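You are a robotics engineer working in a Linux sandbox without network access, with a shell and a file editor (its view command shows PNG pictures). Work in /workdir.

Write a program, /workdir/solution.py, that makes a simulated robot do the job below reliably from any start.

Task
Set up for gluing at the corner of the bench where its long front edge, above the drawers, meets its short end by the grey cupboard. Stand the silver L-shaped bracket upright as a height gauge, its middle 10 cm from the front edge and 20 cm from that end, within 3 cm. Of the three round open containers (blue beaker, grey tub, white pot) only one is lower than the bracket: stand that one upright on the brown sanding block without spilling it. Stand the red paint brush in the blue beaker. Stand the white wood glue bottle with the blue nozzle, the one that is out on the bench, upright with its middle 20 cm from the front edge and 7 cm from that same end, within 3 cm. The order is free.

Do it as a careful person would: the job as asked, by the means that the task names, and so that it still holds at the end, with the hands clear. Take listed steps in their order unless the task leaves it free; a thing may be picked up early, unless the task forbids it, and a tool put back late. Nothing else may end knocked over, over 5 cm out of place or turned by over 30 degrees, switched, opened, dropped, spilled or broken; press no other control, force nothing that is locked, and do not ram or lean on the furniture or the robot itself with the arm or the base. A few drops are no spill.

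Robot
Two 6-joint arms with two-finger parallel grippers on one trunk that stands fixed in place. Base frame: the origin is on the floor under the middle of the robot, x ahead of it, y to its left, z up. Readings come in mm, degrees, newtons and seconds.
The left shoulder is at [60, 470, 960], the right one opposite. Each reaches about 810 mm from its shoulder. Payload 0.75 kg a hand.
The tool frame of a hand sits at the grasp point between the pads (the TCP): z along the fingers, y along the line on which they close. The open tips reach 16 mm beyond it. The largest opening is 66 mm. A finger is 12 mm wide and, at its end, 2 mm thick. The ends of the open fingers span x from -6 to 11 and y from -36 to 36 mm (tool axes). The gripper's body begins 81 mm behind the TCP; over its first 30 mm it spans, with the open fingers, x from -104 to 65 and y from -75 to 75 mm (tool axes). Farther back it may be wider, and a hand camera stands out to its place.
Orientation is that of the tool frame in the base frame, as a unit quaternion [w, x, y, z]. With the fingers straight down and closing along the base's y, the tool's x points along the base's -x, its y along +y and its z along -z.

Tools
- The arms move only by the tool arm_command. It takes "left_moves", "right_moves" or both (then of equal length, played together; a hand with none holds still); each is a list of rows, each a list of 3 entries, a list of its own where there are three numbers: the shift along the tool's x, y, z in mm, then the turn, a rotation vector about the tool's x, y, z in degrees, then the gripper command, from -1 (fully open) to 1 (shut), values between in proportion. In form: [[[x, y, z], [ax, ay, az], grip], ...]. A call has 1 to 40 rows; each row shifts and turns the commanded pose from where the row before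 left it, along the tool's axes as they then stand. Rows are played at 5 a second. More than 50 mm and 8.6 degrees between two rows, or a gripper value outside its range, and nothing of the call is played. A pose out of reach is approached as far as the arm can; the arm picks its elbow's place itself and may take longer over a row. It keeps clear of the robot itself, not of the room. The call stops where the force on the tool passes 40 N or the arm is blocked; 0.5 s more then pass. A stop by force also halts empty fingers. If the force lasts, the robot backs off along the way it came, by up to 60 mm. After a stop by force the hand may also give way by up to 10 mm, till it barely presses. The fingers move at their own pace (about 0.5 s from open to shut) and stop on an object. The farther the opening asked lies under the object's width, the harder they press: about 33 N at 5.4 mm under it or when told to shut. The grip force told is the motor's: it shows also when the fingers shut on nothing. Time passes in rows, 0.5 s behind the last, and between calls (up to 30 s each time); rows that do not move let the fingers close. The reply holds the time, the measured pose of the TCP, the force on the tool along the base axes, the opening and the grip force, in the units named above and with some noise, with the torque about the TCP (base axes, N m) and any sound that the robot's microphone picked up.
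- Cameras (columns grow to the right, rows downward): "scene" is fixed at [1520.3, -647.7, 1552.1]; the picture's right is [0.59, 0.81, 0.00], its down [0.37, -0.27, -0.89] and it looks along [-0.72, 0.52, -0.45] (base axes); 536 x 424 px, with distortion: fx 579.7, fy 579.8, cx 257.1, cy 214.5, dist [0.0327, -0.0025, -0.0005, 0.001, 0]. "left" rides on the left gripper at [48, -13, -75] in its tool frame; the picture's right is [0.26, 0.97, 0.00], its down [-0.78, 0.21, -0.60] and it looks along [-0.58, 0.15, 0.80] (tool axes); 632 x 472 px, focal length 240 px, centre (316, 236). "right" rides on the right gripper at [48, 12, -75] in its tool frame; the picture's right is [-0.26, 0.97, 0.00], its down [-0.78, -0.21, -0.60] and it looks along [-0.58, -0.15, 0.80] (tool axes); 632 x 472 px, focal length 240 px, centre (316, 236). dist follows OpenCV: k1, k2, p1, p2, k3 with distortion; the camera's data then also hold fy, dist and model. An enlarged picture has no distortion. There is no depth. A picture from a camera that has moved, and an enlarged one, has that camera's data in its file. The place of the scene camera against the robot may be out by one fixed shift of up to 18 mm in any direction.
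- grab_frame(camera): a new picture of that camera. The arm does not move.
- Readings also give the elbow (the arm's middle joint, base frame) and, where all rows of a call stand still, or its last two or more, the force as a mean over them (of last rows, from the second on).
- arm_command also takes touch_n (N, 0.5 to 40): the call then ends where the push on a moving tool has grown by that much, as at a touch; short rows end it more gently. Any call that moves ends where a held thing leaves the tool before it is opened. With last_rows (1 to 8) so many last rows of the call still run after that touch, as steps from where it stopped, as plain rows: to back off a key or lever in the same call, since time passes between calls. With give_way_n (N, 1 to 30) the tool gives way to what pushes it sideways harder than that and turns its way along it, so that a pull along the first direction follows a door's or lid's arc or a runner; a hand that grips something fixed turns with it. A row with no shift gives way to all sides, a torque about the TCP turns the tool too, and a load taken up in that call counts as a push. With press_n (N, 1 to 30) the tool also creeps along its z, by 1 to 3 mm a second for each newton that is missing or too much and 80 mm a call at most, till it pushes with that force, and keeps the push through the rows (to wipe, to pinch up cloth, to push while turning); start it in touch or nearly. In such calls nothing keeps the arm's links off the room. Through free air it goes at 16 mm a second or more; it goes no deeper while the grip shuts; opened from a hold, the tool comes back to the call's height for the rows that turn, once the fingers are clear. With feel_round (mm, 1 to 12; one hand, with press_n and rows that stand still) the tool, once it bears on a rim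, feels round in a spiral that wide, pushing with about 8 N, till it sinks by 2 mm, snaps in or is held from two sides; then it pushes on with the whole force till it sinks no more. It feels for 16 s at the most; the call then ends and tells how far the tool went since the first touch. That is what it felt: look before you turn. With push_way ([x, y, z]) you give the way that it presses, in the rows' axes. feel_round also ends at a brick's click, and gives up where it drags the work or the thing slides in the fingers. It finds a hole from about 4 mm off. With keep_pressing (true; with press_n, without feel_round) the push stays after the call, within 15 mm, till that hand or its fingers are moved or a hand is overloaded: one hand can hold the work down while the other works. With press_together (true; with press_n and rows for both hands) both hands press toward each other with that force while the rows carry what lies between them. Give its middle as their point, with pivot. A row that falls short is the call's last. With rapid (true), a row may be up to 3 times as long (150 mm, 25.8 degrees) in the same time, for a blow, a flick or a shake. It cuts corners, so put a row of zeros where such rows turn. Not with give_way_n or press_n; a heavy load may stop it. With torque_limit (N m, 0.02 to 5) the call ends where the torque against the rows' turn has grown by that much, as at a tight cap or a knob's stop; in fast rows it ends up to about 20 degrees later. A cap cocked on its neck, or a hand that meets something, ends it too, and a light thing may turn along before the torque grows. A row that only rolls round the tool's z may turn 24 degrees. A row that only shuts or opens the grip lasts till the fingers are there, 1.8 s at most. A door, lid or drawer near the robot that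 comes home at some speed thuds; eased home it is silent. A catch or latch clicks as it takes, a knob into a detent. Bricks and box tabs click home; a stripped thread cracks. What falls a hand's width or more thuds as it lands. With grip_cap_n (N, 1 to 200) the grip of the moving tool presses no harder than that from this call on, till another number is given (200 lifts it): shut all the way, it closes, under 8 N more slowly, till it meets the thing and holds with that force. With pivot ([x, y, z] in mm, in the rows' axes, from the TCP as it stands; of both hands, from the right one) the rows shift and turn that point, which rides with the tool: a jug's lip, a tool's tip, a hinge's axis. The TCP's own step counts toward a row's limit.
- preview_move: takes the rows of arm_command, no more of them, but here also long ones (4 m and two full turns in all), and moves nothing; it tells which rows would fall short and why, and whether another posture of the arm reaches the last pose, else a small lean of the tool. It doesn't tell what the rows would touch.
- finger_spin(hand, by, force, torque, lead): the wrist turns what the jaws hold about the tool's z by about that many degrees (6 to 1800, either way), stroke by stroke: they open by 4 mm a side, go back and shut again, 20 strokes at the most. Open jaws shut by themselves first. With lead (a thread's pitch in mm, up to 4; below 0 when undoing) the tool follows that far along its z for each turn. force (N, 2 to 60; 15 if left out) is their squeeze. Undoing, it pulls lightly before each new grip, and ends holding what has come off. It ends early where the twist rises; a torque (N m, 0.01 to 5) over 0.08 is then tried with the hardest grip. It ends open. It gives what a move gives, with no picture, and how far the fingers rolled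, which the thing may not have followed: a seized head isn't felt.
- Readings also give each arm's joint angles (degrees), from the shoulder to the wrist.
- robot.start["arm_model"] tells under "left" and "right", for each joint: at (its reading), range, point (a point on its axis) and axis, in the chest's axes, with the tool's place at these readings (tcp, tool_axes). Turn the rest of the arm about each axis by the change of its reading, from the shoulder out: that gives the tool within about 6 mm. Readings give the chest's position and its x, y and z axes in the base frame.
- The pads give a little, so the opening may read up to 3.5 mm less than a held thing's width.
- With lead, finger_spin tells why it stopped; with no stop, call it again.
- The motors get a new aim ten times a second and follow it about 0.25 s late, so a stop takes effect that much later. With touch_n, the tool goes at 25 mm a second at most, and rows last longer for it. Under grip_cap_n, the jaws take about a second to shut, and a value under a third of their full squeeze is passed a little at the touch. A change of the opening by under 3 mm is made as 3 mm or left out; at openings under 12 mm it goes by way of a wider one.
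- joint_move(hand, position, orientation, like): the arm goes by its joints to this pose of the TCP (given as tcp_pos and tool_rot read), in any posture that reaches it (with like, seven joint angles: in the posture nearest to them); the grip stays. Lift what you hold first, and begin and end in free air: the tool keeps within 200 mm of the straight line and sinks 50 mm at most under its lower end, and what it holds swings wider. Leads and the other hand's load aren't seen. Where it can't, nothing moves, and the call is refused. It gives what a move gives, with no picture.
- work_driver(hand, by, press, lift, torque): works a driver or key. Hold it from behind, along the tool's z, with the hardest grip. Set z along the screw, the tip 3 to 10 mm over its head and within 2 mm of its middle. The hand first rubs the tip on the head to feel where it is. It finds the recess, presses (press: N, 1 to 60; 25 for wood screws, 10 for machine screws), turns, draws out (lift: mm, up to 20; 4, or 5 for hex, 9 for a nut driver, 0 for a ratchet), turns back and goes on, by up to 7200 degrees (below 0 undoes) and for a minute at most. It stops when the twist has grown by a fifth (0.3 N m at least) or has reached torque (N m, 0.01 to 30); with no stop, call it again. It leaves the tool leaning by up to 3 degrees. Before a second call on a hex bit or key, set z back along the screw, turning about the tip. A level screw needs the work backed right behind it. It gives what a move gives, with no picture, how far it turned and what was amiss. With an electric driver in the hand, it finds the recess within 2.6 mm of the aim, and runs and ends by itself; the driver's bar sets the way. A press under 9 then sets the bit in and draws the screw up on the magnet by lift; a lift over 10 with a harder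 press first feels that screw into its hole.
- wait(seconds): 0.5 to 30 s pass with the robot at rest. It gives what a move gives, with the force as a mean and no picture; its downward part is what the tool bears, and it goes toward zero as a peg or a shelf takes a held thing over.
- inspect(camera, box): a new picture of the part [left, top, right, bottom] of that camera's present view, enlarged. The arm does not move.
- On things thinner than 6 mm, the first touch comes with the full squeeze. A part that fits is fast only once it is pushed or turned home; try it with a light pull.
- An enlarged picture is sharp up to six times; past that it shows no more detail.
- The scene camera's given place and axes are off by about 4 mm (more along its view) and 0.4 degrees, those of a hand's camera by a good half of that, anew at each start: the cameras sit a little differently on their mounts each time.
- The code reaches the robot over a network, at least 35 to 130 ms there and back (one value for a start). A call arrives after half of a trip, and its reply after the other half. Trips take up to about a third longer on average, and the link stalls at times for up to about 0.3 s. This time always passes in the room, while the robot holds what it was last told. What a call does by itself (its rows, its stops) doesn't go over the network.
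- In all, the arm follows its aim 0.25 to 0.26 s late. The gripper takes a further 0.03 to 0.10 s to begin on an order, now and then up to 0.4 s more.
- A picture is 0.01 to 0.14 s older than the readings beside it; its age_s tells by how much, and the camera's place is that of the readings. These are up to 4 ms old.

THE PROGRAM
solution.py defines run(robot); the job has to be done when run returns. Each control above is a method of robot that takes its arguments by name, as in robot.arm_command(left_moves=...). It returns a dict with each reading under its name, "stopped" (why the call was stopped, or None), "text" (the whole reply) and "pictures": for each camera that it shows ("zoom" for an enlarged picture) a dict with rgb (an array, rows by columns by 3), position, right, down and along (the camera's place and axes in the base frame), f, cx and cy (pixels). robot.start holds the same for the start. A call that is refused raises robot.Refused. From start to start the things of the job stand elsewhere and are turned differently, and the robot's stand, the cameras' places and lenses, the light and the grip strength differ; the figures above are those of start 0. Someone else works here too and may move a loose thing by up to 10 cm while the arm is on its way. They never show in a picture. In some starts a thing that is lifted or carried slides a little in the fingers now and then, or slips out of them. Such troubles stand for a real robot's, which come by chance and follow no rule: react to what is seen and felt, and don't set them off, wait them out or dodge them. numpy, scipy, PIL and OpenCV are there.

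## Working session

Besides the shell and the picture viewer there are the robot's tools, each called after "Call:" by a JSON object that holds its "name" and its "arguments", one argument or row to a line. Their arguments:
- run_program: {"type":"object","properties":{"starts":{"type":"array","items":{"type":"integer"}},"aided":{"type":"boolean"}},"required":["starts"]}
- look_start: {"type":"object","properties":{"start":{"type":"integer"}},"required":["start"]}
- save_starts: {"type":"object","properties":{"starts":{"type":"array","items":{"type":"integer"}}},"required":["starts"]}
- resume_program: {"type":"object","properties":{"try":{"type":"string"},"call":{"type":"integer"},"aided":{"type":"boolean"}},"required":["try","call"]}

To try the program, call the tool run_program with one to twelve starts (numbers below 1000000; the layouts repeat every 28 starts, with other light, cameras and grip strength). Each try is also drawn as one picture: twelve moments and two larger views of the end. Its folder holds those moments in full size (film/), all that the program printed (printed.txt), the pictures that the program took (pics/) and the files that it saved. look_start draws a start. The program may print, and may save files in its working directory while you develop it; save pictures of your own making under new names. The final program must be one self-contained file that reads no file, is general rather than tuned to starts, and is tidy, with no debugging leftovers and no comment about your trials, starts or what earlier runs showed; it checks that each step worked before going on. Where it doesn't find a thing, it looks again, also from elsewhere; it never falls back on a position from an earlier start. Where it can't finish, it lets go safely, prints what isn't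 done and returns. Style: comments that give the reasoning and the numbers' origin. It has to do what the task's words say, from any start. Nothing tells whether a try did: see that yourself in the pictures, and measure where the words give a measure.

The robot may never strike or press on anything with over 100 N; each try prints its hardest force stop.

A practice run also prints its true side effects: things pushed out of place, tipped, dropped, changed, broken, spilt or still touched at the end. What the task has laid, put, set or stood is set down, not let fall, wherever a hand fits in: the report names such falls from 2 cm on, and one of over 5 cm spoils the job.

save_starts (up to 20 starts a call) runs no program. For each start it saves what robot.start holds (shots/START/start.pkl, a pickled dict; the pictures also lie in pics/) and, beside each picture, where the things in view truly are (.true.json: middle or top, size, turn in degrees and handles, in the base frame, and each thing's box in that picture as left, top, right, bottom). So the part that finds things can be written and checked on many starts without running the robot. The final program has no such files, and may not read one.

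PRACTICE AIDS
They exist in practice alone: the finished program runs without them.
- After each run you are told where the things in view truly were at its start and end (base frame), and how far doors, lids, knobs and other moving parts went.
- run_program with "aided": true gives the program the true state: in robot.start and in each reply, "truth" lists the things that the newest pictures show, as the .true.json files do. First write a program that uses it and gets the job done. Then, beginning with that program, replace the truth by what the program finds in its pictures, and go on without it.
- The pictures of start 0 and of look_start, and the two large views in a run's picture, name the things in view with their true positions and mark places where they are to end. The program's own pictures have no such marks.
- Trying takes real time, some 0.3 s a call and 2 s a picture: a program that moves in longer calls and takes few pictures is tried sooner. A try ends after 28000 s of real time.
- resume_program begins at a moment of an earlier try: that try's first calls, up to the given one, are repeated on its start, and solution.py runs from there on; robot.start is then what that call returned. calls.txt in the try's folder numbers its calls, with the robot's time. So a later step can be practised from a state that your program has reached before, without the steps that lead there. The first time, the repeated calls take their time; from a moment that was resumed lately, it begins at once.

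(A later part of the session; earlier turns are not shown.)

View /workdir/runs/023_start1004/film.png

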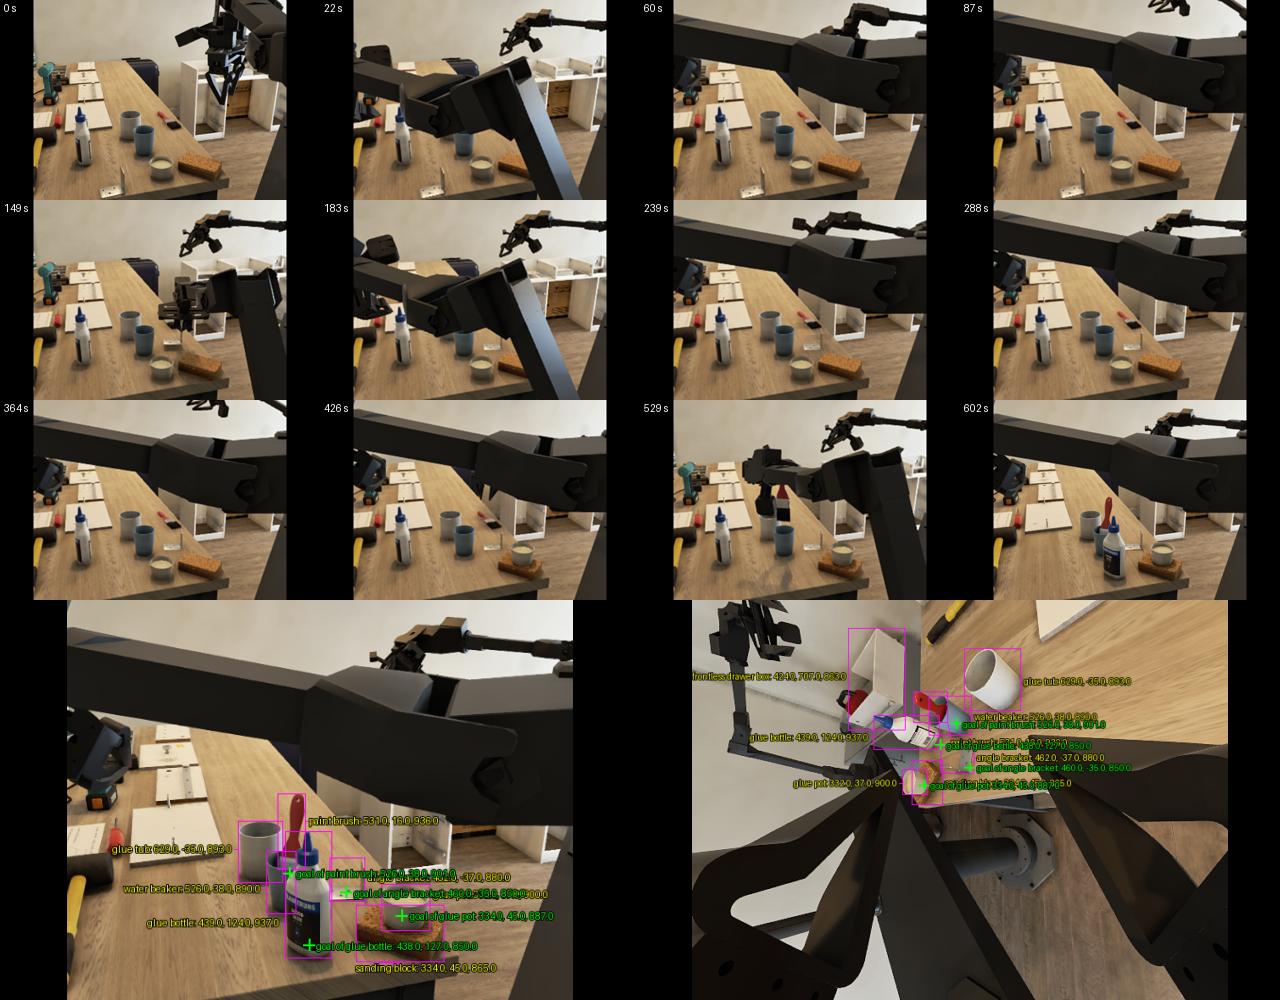

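```bash
cd /workdir; cat src/b_things.py src/e_find.py
```

```text
# ---------------------------------------------------------------- the things

BLOCK = 30.0  # height of the sanding block
GLUE = 27.0  # height of the glue in the pot
HANDLE = np.array([(-88, 1), (-85, 6), (-78, 10), (-65, 12.3), (-50, 11.3), (-35, 9), (-24, 8),
                   (-15, 9.7), (-5, 14), (5, 17.5), (14, 19.3)])  # the brush's half width along its length

# How else a thing may come to rest after a fall: roll, pitch and height. The brush may stand on
# its edge, lie on the 30 mm block or across an 80 mm rim, or lean on something at any slope.
FALLEN = {
    "bracket": [(90, 0)],
    "bottle": [(90, 0), (0, 90)],
    "brush": [(90, -5), (0, 1, 15), (0, 1, 30), (0, 1, 80)] + [
        (roll, way * pitch) for pitch in (12, 25, 40, 58, 76) for way in (1, -1) for roll in (0, 90)],
}


def outline(corners, step=6.0):
    """Points along a line through the corners, each with its direction (n x 6)."""
    corners = np.asarray(corners, float)
    along = np.r_[0, np.cumsum(np.linalg.norm(np.diff(corners, axis=0), axis=1))]
    count = round(along[-1] / step)
    at = (np.arange(count) + 0.5) * along[-1] / count
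    ahead, behind = (np.array([np.interp(at + d, along, column) for column in corners.T]).T for d in (0.5, -0.5))
    return np.c_[(ahead + behind) / 2, ahead - behind]


def ring(radius, z, step=6.0, squash=1.0):
    angles = np.linspace(0, 2 * np.pi, 73)
    return outline(np.c_[radius * np.cos(angles), squash * radius * np.sin(angles), np.full(73, z)], step)


def flanks(eye, r0, z0, r1, z1, squash=1.0):
    """What an eye sees of the outline of a piece of cone: down one side, round the foot, up the other."""
    x, y = eye[0], eye[1] / squash
    cosine = (r0 + (r1 - r0) * (eye[2] - z0) / (z1 - z0)) / np.hypot(x, y)
    if abs(cosine) > 0.95:
        return np.zeros((0, 6))
    angles = np.arctan2(y, x) + np.linspace(-1, 1, 25) * np.arccos(cosine)
    way = np.c_[np.cos(angles), squash * np.sin(angles), np.zeros(25)]
    foot, head = r0 * way + (0, 0, z0), r1 * way + (0, 0, z1)
    return outline(np.vstack([head[0], foot, head[-1]]), (z1 - z0 + 2 * r0) / 12)


def handle_outline(eye):
    """The outline of the brush's handle, which is oval in section and 11 mm thick."""
    x, wide = HANDLE.T
    thick = np.minimum(wide, 5.5)
    across = np.c_[wide * (eye[2] - 6.5), -thick * eye[1]]
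    rim = np.c_[wide, thick] * across / np.linalg.norm(across, axis=1, keepdims=True)
    return np.vstack([outline(np.c_[x, side * rim + (0, 6.5)], 7) for side in (-1, 1)])


def spots(xs, ys, zs):
    return np.array(grid(xs, ys, zs), float).T


class Thing:
    """A thing of the job: its shape, its looks, and its pose once that is known.

    Its frame lies in the middle of its underside. `boxes` fill it, each given as middle, half
    sizes and the radius of its upright corners; `edges` are the lines that show in pictures;
    `patches` tell points of its surface by colour; `cones` are round parts, whose outline
    depends on the eye's place. Turned by `period` it looks the same.
    """

    def __init__(self, name, period, boxes, edges, patches, cones=()):
        self.name, self.period, self.cones = name, period, cones
        self.pose, self.lost = None, True  # once lost, it still counts as an obstacle where it was last
        self.boxes, self.edges = np.array(boxes, float), np.vstack(edges)
        self.patches = {colour: np.vstack([p[:, :3] for p in parts]) for colour, parts in patches.items()}

    def marks(self, eye):
        """Its edges, with the round parts' outlines for an eye in its frame, and then its patches."""
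        sides = [handle_outline(eye)] if self.name == "brush" else [flanks(eye, *cone) for cone in self.cones]
        return [np.vstack([self.edges, *sides]), *self.patches.values()]

    def gap(self, points, pose=None):
        """Distance of base-frame points from its surface, below 0 inside."""
        pose = self.pose if pose is None else pose
        local = ((points - pose[:3, 3]) @ pose[:3, :3]).astype(np.float32)
        gaps = []
        for *middle, a, b, c, radius in self.boxes:
            x, y, z = (abs(local[..., k] - middle[k]) - half for k, half in enumerate((a - radius, b - radius, c)))
            side = np.hypot(np.maximum(x, 0), np.maximum(y, 0)) + np.minimum(np.maximum(x, y), 0) - radius
            gaps.append(np.hypot(np.maximum(side, 0), np.maximum(z, 0)) + np.minimum(np.maximum(side, z), 0))
        return np.min(gaps, axis=0)

    def balls(self):
        """Points over its surface (as balls of no size), in its own frame."""
        points = []
        for *middle, a, b, c, radius in self.boxes:
            angles = np.radians(np.arange(22.5, 360, 45) if radius > 10 else np.arange(45, 360, 90))
            way = np.c_[np.cos(angles), np.sin(angles)]
            round_ = np.sign(way) * (a - radius, b - radius) + radius * way
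            for z in np.linspace(-c, c, int(c / 18) + 2):
                points.append(middle + np.c_[round_, np.full(len(round_), z)])
            if a > 25 and radius < 10:
                points.append(middle + spots([0], [-b, b], [-c, c]))
        return np.pad(np.vstack(points), ((0, 0), (0, 1)))

    def stance(self, roll, pitch, height=0.0):
        """Its pose when so turned, with its first colour over the origin and its lowest point at that height."""
        turned = spin(1, pitch) @ spin(0, roll)
        x, y, _ = carry(turned, next(iter(self.patches.values()))).mean(0)
        return shift(-x, -y, height - carry(turned, self.balls()[:, :3])[:, 2].min()) @ turned


def make_things():
    """The things' shapes, with their sizes as triangulated from close views."""
    waist = np.linspace(-82, 10, 12)
    wide = np.interp(waist, *HANDLE.T) - 1.5
    return [
        Thing("beaker", 0, [(0, 0, 40, 34, 34, 40, 34)], [ring(33.3, 80)],
              {"pale blue": [ring(r, z, 14) for r, z in ((26, 10), (29, 43), (32, 76))]}, [(27.7, 0, 33, 78)]),
        Thing("block", 180, [(0, 0, 15, 55, 31, 15, 2)],
              [outline([(-55, -31, 30), (55, -31, 30), (55, 31, 30), (-55, 31, 30), (-55, -31, 30)], 8)],
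              {"cork": [spots(np.linspace(-53, 53, 7), [-29, -10, 10, 29], [29]),
                        spots([-53, 0, 53], [-29, 29], [4])]}),
        Thing("bottle", 180, [(0, 0, 55, 33, 21, 55, 17), (0, 0, 120, 23, 18, 12, 17),
                              (0, 0, 142, 14.5, 14.5, 10, 14.5), (0, 0, 164, 5, 5, 12, 5)],
              [ring(14.3, 149.5)],
              {"deep blue": [ring(13, 136, 8), ring(13, 148, 8), ring(4, 157, 8), ring(2, 173, 6)],
               "white": [ring(31, 8, 12, 0.62), ring(31, 98, 10, 0.62), ring(22, 118, 14, 0.72)]},
              [(33.7, 3.5, 33.7, 95, 0.64), (14.3, 133.5, 14.3, 149), (7, 151, 3, 174)]),
        Thing("tub", 0, [(0, 0, 42.5, 38, 38, 42.5, 38)], [ring(37, 85)],
              {"white": [ring(35, z, 16) for z in (12, 47, 81)]}, [(38.5, 2, 38, 80)]),
        Thing("brush", 360, [(-52, 0, 6.5, 36, 12, 6.5, 4), (0, 0, 6.5, 15, 17, 6.5, 4),
                             (51, 0, 6.5, 37, 20.5, 6.5, 2)],
              [outline([(x, -19, 12), (x, 19, 12)], 8) for x in (14, 45)],
              {"red": [np.c_[waist, side * wide, np.full(12, 6.5)] for side in (-1, 0, 1)],
               "black": [spots([49, 67, 85], [-18, -6, 6, 18], [6.5])]}),
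        Thing("pot", 0, [(0, 0, 20, 33, 33, 20, 33)], [ring(32.4, 40), ring(29, GLUE, 12)],
              {"cream": [ring(8, GLUE, 10), ring(22, GLUE, 10)]}, [(28, 0.5, 32.5, 38)]),
        Thing("bracket", 360, [(-28.7, 0, 30, 1.3, 20, 30, 0), (0, 0, 1.3, 30, 20, 1.3, 0)],
              [outline([(x, -20, z), (x, -20, 60), (x, 20, 60), (x, 20, z), (30, 20, z), (30, -20, z), (x, -20, z)], 9)
               for x, z in ((-30, 0), (-27.5, 2.5))],
              # The upright plate only mirrors the bench. The wood round the foot tells it from the white board.
              {"steel": [spots([-18, -4, 11, 26], [-16, 0, 16], [2.5])],
               "wood": [spots([-15, 0, 15, 30], [-27, 27], [0]), spots([37], [-20, -7, 7, 20], [0])]}),
    ]


# ---------------------------------------------------------------- finding things

# Ranges of log(red / green), log(green / blue) and log brightness, each less that of the
# bench's wood in the same camera, which takes out the colour cast and the light.
COLOURS = {
    "pale blue": ((-0.6, -0.22), (-0.6, -0.2), (-1.2, 0.5)),
    "deep blue": ((-1.5, -0.36), (-1.5, -0.55), (-1.5, 0.3)),
    "cork": ((0.06, 0.4), (0.11, 0.6), (-1.0, 0.4)),
    "red": ((0.35, 2.0), (-0.35, 0.12), (-1.5, 0.4)),
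    "black": ((-0.3, 0.3), (-0.4, 0.25), (-4.0, -0.85)),
    "cream": ((-0.15, -0.035), (-0.09, 0.1), (0.05, 0.9)),
    "white": ((-0.25, -0.07), (-0.34, -0.1), (-0.7, 1.0)),
    "steel": ((-0.27, -0.04), (-0.33, -0.05), (-0.8, 1.0)),
    "wood": ((-0.07, 0.08), (-0.09, 0.1), (-0.6, 0.5)),
}


def packed(image):
    """A map in thousandths, at half the memory."""
    return (1000 * image).astype(np.int16)


class Sight:
    """A view made ready for asking how well a thing in some pose would explain it.

    A map of level n has 1 / 2**n of the view's size.
    """

    def __init__(self, view):
        self.view, self.eye, self.maps = view, view.pose[:3, 3], {}
        red, green, blue = self.logs(1)
        self.tones = np.dstack([packed(tone) for tone in (
            red - green, green - blue, (red + green + blue) / 3, self.unhidden(1))])

    def eye_from(self, pose):
        return carry(np.linalg.inv(pose), [self.eye])[0]

    def logs(self, level):
        """Log red, green and blue in turn, each less that of the wood."""
        for k, wood in enumerate(np.float32(self.view.arm.wood)):
            layer = np.log(self.view.image[..., k] + np.float32(8)) - wood
            for _ in range(level):
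                layer = cv2.pyrDown(layer)
            yield layer

    def unhidden(self, level):
        """Where the hand's own fingers are not in the way."""
        return self.view.image[::2**level, ::2**level, 3] > 0

    def edges(self, distance, sharp):
        """A map of edges, about 1 mm wide at that distance, as cosine and sine of twice their angle; and its level."""
        level = int(np.clip(round(np.log2(0.5 * self.view.lens[0, 0] / distance)), 0, 2))
        if level not in self.maps:
            cosine = sine = strength = 0
            for layer in self.logs(level):
                gx, gy = (cv2.Sobel(blur(layer, 1.1), -1, *order, scale=0.15) for order in ((1, 0), (0, 1)))
                cosine += gx * gx - gy * gy
                sine += 2 * gx * gy
                strength += gx * gx + gy * gy
            # A step of 12 % in brightness counts half, so the wood's grain counts little.
            fine = np.dstack([cosine, sine])
            fine *= (self.unhidden(level) / (strength + 3 * 0.04**2))[..., None]
            self.maps[level] = (packed(2 * blur(cv2.pyrDown(fine), 1.9)), level + 1), (packed(fine), level)
        return self.maps[level][int(sharp)]

    @staticmethod
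    def read(pixels, image, level):
        return cv2.remap(image, (pixels / 2**level).astype(np.float32), None, cv2.INTER_LINEAR) * np.float32(0.001)

    def sees(self, points):
        return self.read(self.view.project(points), self.tones, 1)[..., 3] > 0.99

    def colour(self, points, name):
        """For each point, how well it has that colour (0 to 1) and whether it is in view."""
        tones = self.read(self.view.project(points), self.tones, 1)
        low, high = np.float32(COLOURS[name]).T
        inside = np.minimum(tones[..., :3] - low, high - tones[..., :3]) / np.float32([0.06, 0.06, 0.25])
        seen = tones[..., 3] > 0.99
        return np.clip(0.5 + inside.min(-1), 0, 1) * seen, seen

    def edge(self, points, ways, sharp):
        """For each point, how clearly an edge runs that way (-1 to 1) and whether it is in view."""
        pixels = self.view.project(points)
        x, y = np.moveaxis(self.view.project(points + ways) - pixels, -1, 0)
        edges = self.edges(np.linalg.norm(points[0].mean(0) - self.eye), sharp)
        cosine, sine = np.moveaxis(self.read(pixels, *edges), -1, 0)
        seen = self.sees(points)
        return (cosine * (y * y - x * x) - sine * 2 * x * y) / (x * x + y * y + 1e-6) * seen, seen


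def rate(thing, poses, sights, sharp, shown=None, step=1):
    """How well each pose fits the edges and the colours (two rows), and in how many views' worth.

    shown holds for each sight the thing's marks and how much each counts. These weights stay
    the same for all poses, or a pose would gain by hiding its poorer marks. Without it,
    every step-th mark of the first pose's outline counts wherever it is in view.
    """
    total, count = np.zeros((2, 2, len(poses)))
    for k, sight in enumerate(sights):
        groups = shown[k] if shown else [(marks[::step], None) for marks in thing.marks(sight.eye_from(poses[0]))]
        for (marks, weights), colour in zip(groups, [None, *thing.patches]):
            points = carry(poses, marks[:, :3])
            if colour:
                values, seen = sight.colour(points, colour)
            else:
                values, seen = sight.edge(points, marks[:, 3:] @ np.swapaxes(poses[:, :3, :3], 1, 2), sharp)
            row, size = (1, len(marks) * len(thing.patches)) if colour else (0, len(marks))
            total[row] += (values @ weights if shown else values.sum(1)) / size
            count[row] += (weights.sum() if shown else seen.sum(1)) / size
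    return total, count


def promise(total, count):
    """One number from a rating, to steer by: the colours lead to a thing before its edges meet.

    The added part of a view keeps a lucky glimpse from outdoing a full sight.
    """
    edges, colours = total / (count + 0.3)
    return (edges + 0.15) * (colours + 0.05)


def merit(total, count):
    """One number from a rating, to judge by: mainly the edges, as shadow and gloss spoil colours."""
    colours = (total[1] + 0.07) / (count[1] + 0.1)  # 0.7 where none is in view
    return total[0] / (count[0] + 1e-9) * (colours + 0.3)


def polish(thing, pose, sights, spread, shown=None, frame=None, stiffness=0.002):
    """The best pose near a guess, by random steps that shrink.

    spread gives the first steps' size along and about the axes of `frame` (else the thing's own).
    """
    frame = pose if frame is None else frame
    inside = np.linalg.solve(frame, pose)
    random, best = np.random.default_rng(0), np.zeros(6)
    count = 45 * np.count_nonzero(spread)
    for scale in (1, 0.75, 0.55, 0.4, 0.3, 0.2, 0.14, 0.1, 0.07):
        twists = best + scale * random.normal(size=(count, 6)) * spread
        twists[0] = best
        scores = promise(*rate(thing, frame @ screw(twists) @ inside, sights, scale * max(spread[:3]) < 1.5, shown))
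        scores -= stiffness * ((twists / (spread + 1e-9)) ** 2).sum(1)  # what the views leave open stays as it was
        best = twists[np.argsort(scores)[-2 if scale > 0.35 else -8:]].mean(0)
    return frame @ screw(best) @ inside


def search(thing, places, sights, stance):
    """A few poses that may be a thing's, at any of the places (n x 3) and in the given stance.

    Every place that shows a fair share of its colour is tried in every turn. For the bracket
    that is the whole white board too, so the rough rating only names up to ten contenders.
    """
    name, points = next(iter(thing.patches.items()))
    points = carry(stance, points)
    core = points[np.argsort(np.hypot(points[:, 0], points[:, 1]))[:9]] if thing.period else points[::3]
    found = np.mean([sight.colour(places[:, None] + core, name) for sight in sights], axis=(0, 3))
    share = found[0] / (found[1] + 0.1)
    x, y, z = places[np.argsort(-share)[:max(300, (share > 0.25).sum())]].T
    period = thing.period if stance[2, 2] == 1 else 360
    frames = np.array([flat(x, y, yaw, z) for yaw in range(0, period or 1, 12)])
    ratings = [rate(thing, turned @ stance, sights, False, step=2) for turned in frames]
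    scores = np.array([merit(total, count + 0.5) for total, count in ratings])
    poses, least = [], 0.65 * scores.max()
    while len(poses) < 10 and scores.max() > least:
        frame = frames[np.unravel_index(scores.argmax(), scores.shape)]
        poses.append(polish(thing, frame @ stance, sights, np.array([3, 3, 0, 0, 0, 6 * bool(period)]), frame=frame))
        scores[abs(frames - frame)[..., :2, :].max(-2) @ [20, 20, 0, 1] < 30] = -9  # within 30 mm, less with a turn
    return poses


def find_corner(sights, wood):
    """The bench's corner as a pose: x runs along the front edge, y along the end.

    The robot faces the corner, with the drawers to its right. The edges are the clearest two
    lines, square to each other and at the bench's height, just outside the spots known to be wood.
    """
    along = np.arange(20, 500, 30)
    front = Thing("front", 360, [], [outline([(0, 0, 0), (500, 0, 0)], 8)], {"wood": [spots(along, [8, 25], [0])]})
    end = Thing("end", 360, [], [outline([(0, 0, 0), (0, 500, 0)], 8)], {"wood": [spots([8, 25], along, [0])]})
    outward, rough = np.arange(-6, 45, 2.5), []
    for heading in np.arange(-75, -15, 1.0):
        frame = flat(0, 0, heading)
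        frame = frame @ shift(*np.percentile(wood @ frame[:2, :2], 0.3, axis=0))
        by_end = promise(*rate(end, frame @ shift(x=-outward), sights, False))
        by_front = promise(*rate(front, frame @ shift(y=-outward), sights, False))
        frame = frame @ shift(-outward[by_end.argmax()], -outward[by_front.argmax()])
        rough.append((by_end.max() + by_front.max(), frame))
    both = Thing("corner", 360, [], [front.edges, end.edges], {"wood": [front.patches["wood"], end.patches["wood"]]})
    corner = polish(both, max(rough, key=lambda pair: pair[0])[1], sights, np.array([3, 3, 0, 0, 0, 0.6]))
    clear = [np.divide(*rate(edge, corner[None], sights, True))[0, 0] for edge in (front, end)]
    log('corner', corner[:2, 3].round(1), bearing(corner[:3, 0]).round(1), np.round(clear, 2), np.percentile((wood - corner[:2, 3]) @ corner[:2, :2], 0.3, axis=0).round())
    if not min(clear) > 0.12:  # a true edge rates several times that
        raise Trouble("the bench's corner was not found")
    return corner
```

```bash
cd /workdir; cat src/g_scene.py src/f_plan.py
```

```text
# ---------------------------------------------------------------- keeping track

# Tool poses (x, y, z, heading, tilt, roll) for looking round. They were chosen to show the
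# corner from all sides and to bend every joint differently, which the calibration needs.
# All keep the hand 35 mm above the tallest thing. Each arm waits and watches at its last.
SURVEY = {
    "left": [(612, 315, 1120, -70, 50, 90), (530, 330, 1085, -90, 10, 40), (370, 10, 1090, 10, 50, 190),
             (410, 100, 1115, 30, 60, -170), (350, 170, 1090, -90, 20, -130), (540, 220, 1110, -70, 70, -120),
             (500, 400, 1190, -70, 60, -160)],
    "right": [(452, -62, 1110, -20, 60, -200), (574, -174, 1110, 80, 50, 40), (410, -100, 1090, 70, 10, 80),
              (570, -450, 1290, 40, 60, 160), (550, -330, 1140, 80, 60, -140)],
}
TALLEST = 180.0  # the bottle is 176 mm high
TILES = [158, 150, 474, 386], [20, 0, 336, 236], [296, 0, 612, 236]  # the picture's parts beside the fingers

# Limits for a fit's merit. The right pose rates 0.45 to 1.1, or down to 0.2 in a hand's shadow.
# Bare wood stays under 0.1, and a look-alike under 0.4.
POOR, CLEAR = 0.16, 0.5
GLIMPSE = 0.4  # less than this part of a view tells nothing


class Moved(Trouble):
    """A thing was not where it had been seen, and has been found nearby."""


class Fit(NamedTuple):
    pose: np.ndarray
    merit: float
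    seen: float

    @property
    def weight(self):
        """The merit, less for a mere glimpse."""
        return self.merit * self.seen / (self.seen + 0.3)


class Scene:
    """Where the bench and the things are."""

    def __init__(self, link, arms, things):
        self.arms, self.things = arms, things
        self.eyes = Eyes(link, arms)
        self.bench, self.doubts = None, Counter()

    def shown(self, thing, pose, sight):
        """The thing's marks for one sight, each with its weight: none if hidden, little if seen end-on."""
        eye = sight.eye_from(pose)
        groups = thing.marks(eye)
        marks = np.vstack([group[:, :3] for group in groups])
        lengths = np.linalg.norm(eye - marks, axis=1, keepdims=True)
        rays = (eye - marks) / lengths
        probes = carry(pose, marks + np.minimum(np.arange(4, lengths.max(), 6)[:, None, None], lengths) * rays)
        gaps = [apart(np.pad(probes, ((0, 0), (0, 0), (0, 1))), sight.view.other_arm) - 8] + [
            other.gap(probes) for other in self.things.values() if other is not thing and other.pose is not None]
        weights = 1.0 * (np.min(gaps, axis=(0, 1)) > 0) * sight.sees(carry(pose[None], marks))[0]
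        edges = len(groups[0])
        weights[:edges] *= np.linalg.norm(np.cross(rays[:edges], groups[0][:, 3:]), axis=1)
        if not thing.period:  # from low down, the far half of a rim is hidden or falls on the near half
            rim = marks[:len(thing.edges), :2]
            weights[:len(rim)] *= (rim @ eye[:2] > (rim**2).sum(1)) | (rays[:len(rim), 2] > 0.2)
        if thing.name == "brush":  # seen along its length, the varnish only mirrors the room
            weights[edges:] *= 1 - rays[edges:, 0] ** 2
        if thing.name == "bracket" and eye[0] < -30:  # the plate hides the foot from behind
            at_plate = marks + rays * (-28.7 - marks[:, :1]) / np.minimum(rays[:, :1], -0.01)
            weights *= (marks[:, 0] < -27) | (abs(at_plate[:, 1]) > 21) | (at_plate[:, 2] > 61)
        if thing.name == "pot":  # the glue, 13 mm under the rim, shows only through the mouth
            at_rim = marks[:, :2] + rays[:, :2] * 13 / np.maximum(rays[:, 2:], 0.01)
            weights *= (abs(marks[:, 2] - GLUE) > 0.01) | (np.hypot(*at_rim.T) < 31)
        return list(zip(groups, np.split(weights, np.cumsum([len(group) for group in groups])[:-1])))

    def refit(self, thing, pose, sights, spread=None, frame=None, **options):
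        """The best pose near a guess, with its merit and in how many views' worth it was seen.

        Unless told otherwise, a thing that rests level stays level, and one that leans is free.
        """
        if spread is None and is_level(pose):
            spread, frame = (3, 3, 0, 0, 0, 2 * bool(thing.period)), shift(*pose[:3, 3])
        elif spread is None:
            spread = 4, 4, 4, 20, 8, 8
        shown = [self.shown(thing, pose, sight) for sight in sights]
        pose = polish(thing, pose, sights, np.array(spread, float), shown, frame, **options)
        total, count = rate(thing, pose[None], sights, True, shown)
        log('   fit', thing.name, np.round([total[0, 0] / (count[0, 0] + 1e-9), (total[1, 0] + .07) / (count[1, 0] + .1)], 2), count[0].round(2))
        return Fit(pose, merit(total, count)[0], count[0, 0])

    def seek(self, thing, sights, everywhere=True):
        """The best fit for a thing, or None.

        It is sought where it was, then standing as far round as someone may have moved it, and
        then, if asked, all over the reachable bench and in every way that it may have fallen.
        """
        places = carry(self.bench, spots(np.arange(0, 680, 5), np.arange(0, 540, 5), [0]))
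        for other in self.things.values():
            if other is not thing and other.pose is not None and thing.name != "brush":  # that may lie on top
                taken = other.gap(places + (0, 0, 15)) < 8
                if (thing.name, other.name) == ("pot", "block"):
                    places[taken, 2] += BLOCK
                else:
                    places = places[~taken]
        fits, searches, away = [], [], np.zeros(len(places))
        if thing.pose is not None:
            away = np.linalg.norm(places[:, :2] - thing.pose[:2, 3], axis=1)
            fits = [self.refit(thing, thing.pose, sights)]
            searches = [(places[away < 150], (0, 0))]  # 100 mm, and room for its colour lying off its middle
        if everywhere:  # the cap of a toppled bottle lands its own length away
            searches += [(places, (0, 0))] + [(places[away < 300], stance) for stance in FALLEN.get(thing.name, [])]
        for area, stance in searches:
            if len(area) and not any(fit.weight > CLEAR for fit in fits):
                fits += [self.refit(thing, pose, sights) for pose in search(thing, area, sights, thing.stance(*stance))]
        least = 0.42 if thing.name == "bracket" else 0.3  # only the bracket has look-alikes
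        return max((fit for fit in fits if fit.weight > least), default=None,
                   key=lambda fit: fit.weight + 0.1 * (fit.pose[2, 2] > 0.9999))  # standing is likelier

    def find_all(self, views):
        """Find whatever is not in a hand, in views from all round."""
        sights = [Sight(view) for view in views]
        if self.bench is None:
            self.bench = find_corner(sights, self.eyes.wood)
        for thing in self.things.values():
            if all(arm.held is not thing for arm in self.arms):
                fit = self.seek(thing, sights)
                thing.pose, thing.lost = fit.pose if fit else thing.pose, not fit

    def look(self, focus):
        """Look with both hands, closely at one thing, and check every thing that is in sight."""
        for arm in self.arms:
            if arm.held:
                arm.held.pose = arm.pose @ arm.grip
        middle = carry(focus.pose, focus.balls()[:, :3]).mean(0)
        sights = [Sight(self.eyes.shoot(arm, at=middle)) for arm in self.arms]
        for arm in self.arms:
            if arm.held:
                self.check_hold(arm, sights)
        moved = []
        for thing in self.things.values():
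            if thing.lost or any(arm.held is thing for arm in self.arms):
                continue
            fit = self.refit(thing, thing.pose, sights)
            if fit.seen < GLIMPSE or fit.merit > POOR and thing is not focus:
                continue
            if fit.merit > POOR and np.linalg.norm((fit.pose - thing.pose)[:3, 3]) < 10:  # within sight's scatter
                log('   focus moved by', twist_between(thing.pose, fit.pose).round(1))
                thing.pose = fit.pose
                continue
            fit = self.seek(thing, sights, everywhere=False)
            if fit:
                log('   refound', thing.name, twist_between(thing.pose, fit.pose).round(1))
                thing.pose = fit.pose
                moved.append(thing.name)
                continue
            self.doubts[thing] += 1  # if one in the background is doubted over and over, the view is at fault
            log('   DOUBT', thing.name)
            if thing is focus or self.doubts[thing] < 3:
                raise Trouble(f"the {thing.name} is no longer seen in its place")
        if moved:
            raise Moved(f"the {' and the '.join(moved)} has moved")

    def check_hold(self, arm, sights):
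        """Measure how a thing sits in the fingers; it may have turned or slid."""
        thing, tool = arm.held, arm.pose
        if arm.opening < GRIPS[thing.name].narrowest:
            raise Trouble(f"the {thing.name} has slipped out")
        pivot = shift(*(tool - thing.pose)[:3, 3]) @ thing.pose
        # Between the pads it can shift two ways and turn one, and by more than a close fit would find.
        turns = np.cumsum([4, 5, 6, 7, 8, 10, 12, 14, 15, 15])
        x, z, turn = grid(np.arange(-28, 29, 4), np.arange(-28, 29, 4), np.r_[0, turns, -turns])
        poses = tool @ shift(x, 0, z) @ spin(1, turn) @ arm.grip
        shown = [self.shown(thing, thing.pose, sight) for sight in sights]
        guess = poses[promise(*rate(thing, poses, sights, False, shown)).argmax()]
        fit, other = (self.refit(thing, pose, sights, (3, 1.5, 3, 3, 5, 3), tool, stiffness=0.012)
                      for pose in (thing.pose, guess))
        if fit.seen < 0.3:
            return
        if other.weight > 1.25 * fit.weight:  # along a camera's line of sight, small gains come by chance
            fit = other
        log('   in hand', twist_between(thing.pose, fit.pose).round(1), 'gap', thing.gap(pivot[:3, 3], fit.pose))
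        if fit.merit < POOR or thing.gap(tool[:3, 3] + 8 * tool[:3, 2], fit.pose) > 10:
            raise Trouble(f"the {thing.name} is not in the hand as it should be")
        # Fits scatter by some 3 mm and 4 degrees, so a small change counts only in part.
        change = twist_between(pivot, fit.pose @ np.linalg.solve(thing.pose, pivot))
        slid = np.linalg.norm(change[:3]) > 7 or np.linalg.norm(change[3:]) > 10
        thing.pose = fit.pose if slid else pivot @ screw(0.5 * change) @ np.linalg.solve(pivot, thing.pose)
        arm.grip = np.linalg.solve(tool, thing.pose)
        if slid:
            raise Moved(f"the {thing.name} has slid in the fingers")


# ---------------------------------------------------------------- planning

BACK = 70.0  # a hand comes and leaves straight along its fingers over this length, a container's width
LIFT = 20.0  # things travel this low where they can, so that one which slips hardly falls


class Blocked(Trouble):
    """There is no free grip, place or way; nothing has moved."""


def apart(a, b):
    """For each ball of a (... x n x 4), its distance from the nearest ball of b (m x 4)."""
    square = (a[..., :3] ** 2).sum(-1)[..., None] + (b[:, :3] ** 2).sum(-1) - 2 * a[..., :3] @ b[:, :3].T
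    return (np.sqrt(np.maximum(square, 0)) - b[:, 3]).min(-1) - a[..., 3]


class Planner:
    """Rates postures by reach and by room, and finds ways between them."""

    def __init__(self, scene):
        self.scene, self.arms, self.things = scene, scene.arms, scene.things
        self.floor = BENCH  # raised while it is not known what stands where

    def room(self, arm, q, opening, load=None, spare=(), alone=False):
        """How far an arm keeps from everything else, in each of the postures q (n x 6).

        load is a thing with its pose in the tool frame. The fingers may come close
        to the things in `spare`. With `alone` the other arm is taken to be out of the way.
        """
        balls = arm.balls(q, opening)
        body = np.arange(18, balls.shape[1])
        if load:
            balls = np.concatenate([balls, placed(arm.chain.tool(q) @ load[1], load[0].balls())], 1)
        is_body = np.isin(np.arange(balls.shape[1]), body)
        room = balls[..., 2] - balls[..., 3] - self.floor + 12 * ~is_body  # fingers and load may touch the bench
        for thing in self.things.values():
            if thing.pose is not None and thing is not arm.held and not (load and thing is load[0]):
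                gap = thing.gap(balls[..., :3]) - balls[..., 3]
                room = np.minimum(room, np.where(is_body | (thing not in spare), gap, 99))
        if not alone:
            room = np.minimum(room, apart(balls, self.arms[arm is self.arms[0]].balls()))
        return room.min(1)

    def cost(self, arm, poses, opening, least=3.0, **options):
        """What speaks against each tool pose: strained joints, and less than 20 mm of room."""
        q = arm.chain.joints(poses).reshape(-1, 6)
        cost = Chain.strain(q)
        able = np.flatnonzero(cost < NEVER)
        for part in np.array_split(able, len(able) // 1000 + 1) if len(able) else ():
            room = self.room(arm, q[part], opening, **options)
            cost[part] += (np.maximum(20 - room, 0) / 10) ** 2 + NEVER * (room < least)
        return cost.reshape(poses.shape[:-2])

    def cost_in(self, arm, poses, opening, **options):
        """The same for the straight way in to each pose, or out of it."""
        return np.max([self.cost(arm, poses @ shift(z=-back), opening, **options) for back in (0, 30, BACK)], axis=0)

    def risk(self, thing, poses):
        """What speaks against carrying a thing there, with an eye to where it would fall.

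        It should be low, but not scrape; well inside the bench's edges; in front of the board and
        the tools, which begin 425 mm behind the front edge; and not over the open pot or the light bracket.
        """
        along, behind, height = np.moveaxis(carry(np.linalg.inv(self.scene.bench), poses[..., :3, 3]), -1, 0)
        risk = (np.maximum(height - LIFT, 0) / 40 + (np.maximum(LIFT - height, 0) / 4) ** 2
                + (np.maximum(45 - np.minimum(along, behind), 0) / 15) ** 2 + (np.maximum(behind - 425, 0) / 10) ** 2)
        for name, scale in ("pot", 50), ("bracket", 90):
            other = self.things[name]
            if other is not thing and other.pose is not None:
                beside = np.linalg.norm((poses - other.pose)[..., :2, 3], axis=-1)
                risk += (np.maximum(130 - beside, 0) / scale) ** 2 * (height > 45)
        return risk

    def route(self, arm, start, goal, spread, joints=lambda points: points):
        """A smooth path of joint angles between two points of any space that `joints` maps to them.

        It is a Bezier curve whose three inner control points are found by random steps. It keeps
        10 mm from everything, and 30 mm where it can, as the soft arm may stray by 25 mm.
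        """
        if not np.isfinite(goal).all():
            raise Blocked(f"the {arm.side} arm does not reach there")
        load = (arm.held, arm.grip) if arm.held else None
        random = np.random.default_rng(int(arm.link.state["clock"]))

        def curves(bends, t):
            t = t[:, None]
            weights = np.hstack([4 * t * (1 - t) ** 3, 6 * t**2 * (1 - t) ** 2, 4 * t**3 * (1 - t)])
            q = joints(start + t * (goal - start) + weights @ bends)
            known = np.nan_to_num(q)
            return q, known, self.room(arm, known.reshape(-1, 6), arm.opening, load).reshape(q.shape[:-1])

        best, fine, tested = np.zeros((3, len(start))), np.linspace(0, 1, 151), np.arange(0, 151, 6)
        room = curves(best, fine[[0, -1]])[2]
        need = np.minimum(10, np.minimum(room[0] + 15 * fine, room[1] + 15 * (1 - fine)) - 2)  # the ends may be tight
        for _ in range(5):
            for scale in (1, 1, 0.6, 0.4, 0.25, 0.15):
                steps = random.normal(size=(60, 3, len(start))) + random.normal(size=(60, 1, len(start)))
                bends = best + scale * spread * steps * random.random((60, 1, 1))
                bends[0] = best
                q, known, room = curves(bends, fine[tested])
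                tools = arm.chain.tool(known)
                toll = (1 + np.minimum(Chain.strain(q), 10) + (np.maximum(30 - room, 0) / 12) ** 2
                        + (self.risk(arm.held, tools @ arm.grip) if load else 0))
                lengths = strides(tools) + 0.3 * abs(np.diff(known, axis=1)).max(-1)
                cost = (lengths * (toll[:, 1:] + toll[:, :-1])).sum(1) + 300 * (
                    np.maximum(need[tested] + 2 - room, 0) + 5 * (Chain.strain(q) >= NEVER)).sum(1)
                best = bends[cost.argmin()]
                if cost.argmin() == 0 and room[0].min() > 30 and np.isfinite(q[0]).all() and not load:
                    break
            q, _, room = curves(best, fine)
            bad = ~np.isfinite(q).all(1) | (room < need)
            if not bad.any() and abs(np.diff(q, axis=0)).max() < 8:
                return q
            tested = np.union1d(tested, np.flatnonzero(bad)[::2])  # a tight spot lay between the tested ones
            log('  route', np.isfinite(q).all(), abs(np.diff(q, axis=0)).max().round(), room[::10].round().astype(int), room[-1].round(), (room < need).nonzero()[0], Chain.strain(q).max().round(1))
        raise Blocked(f"no free way for the {arm.side} arm")
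```

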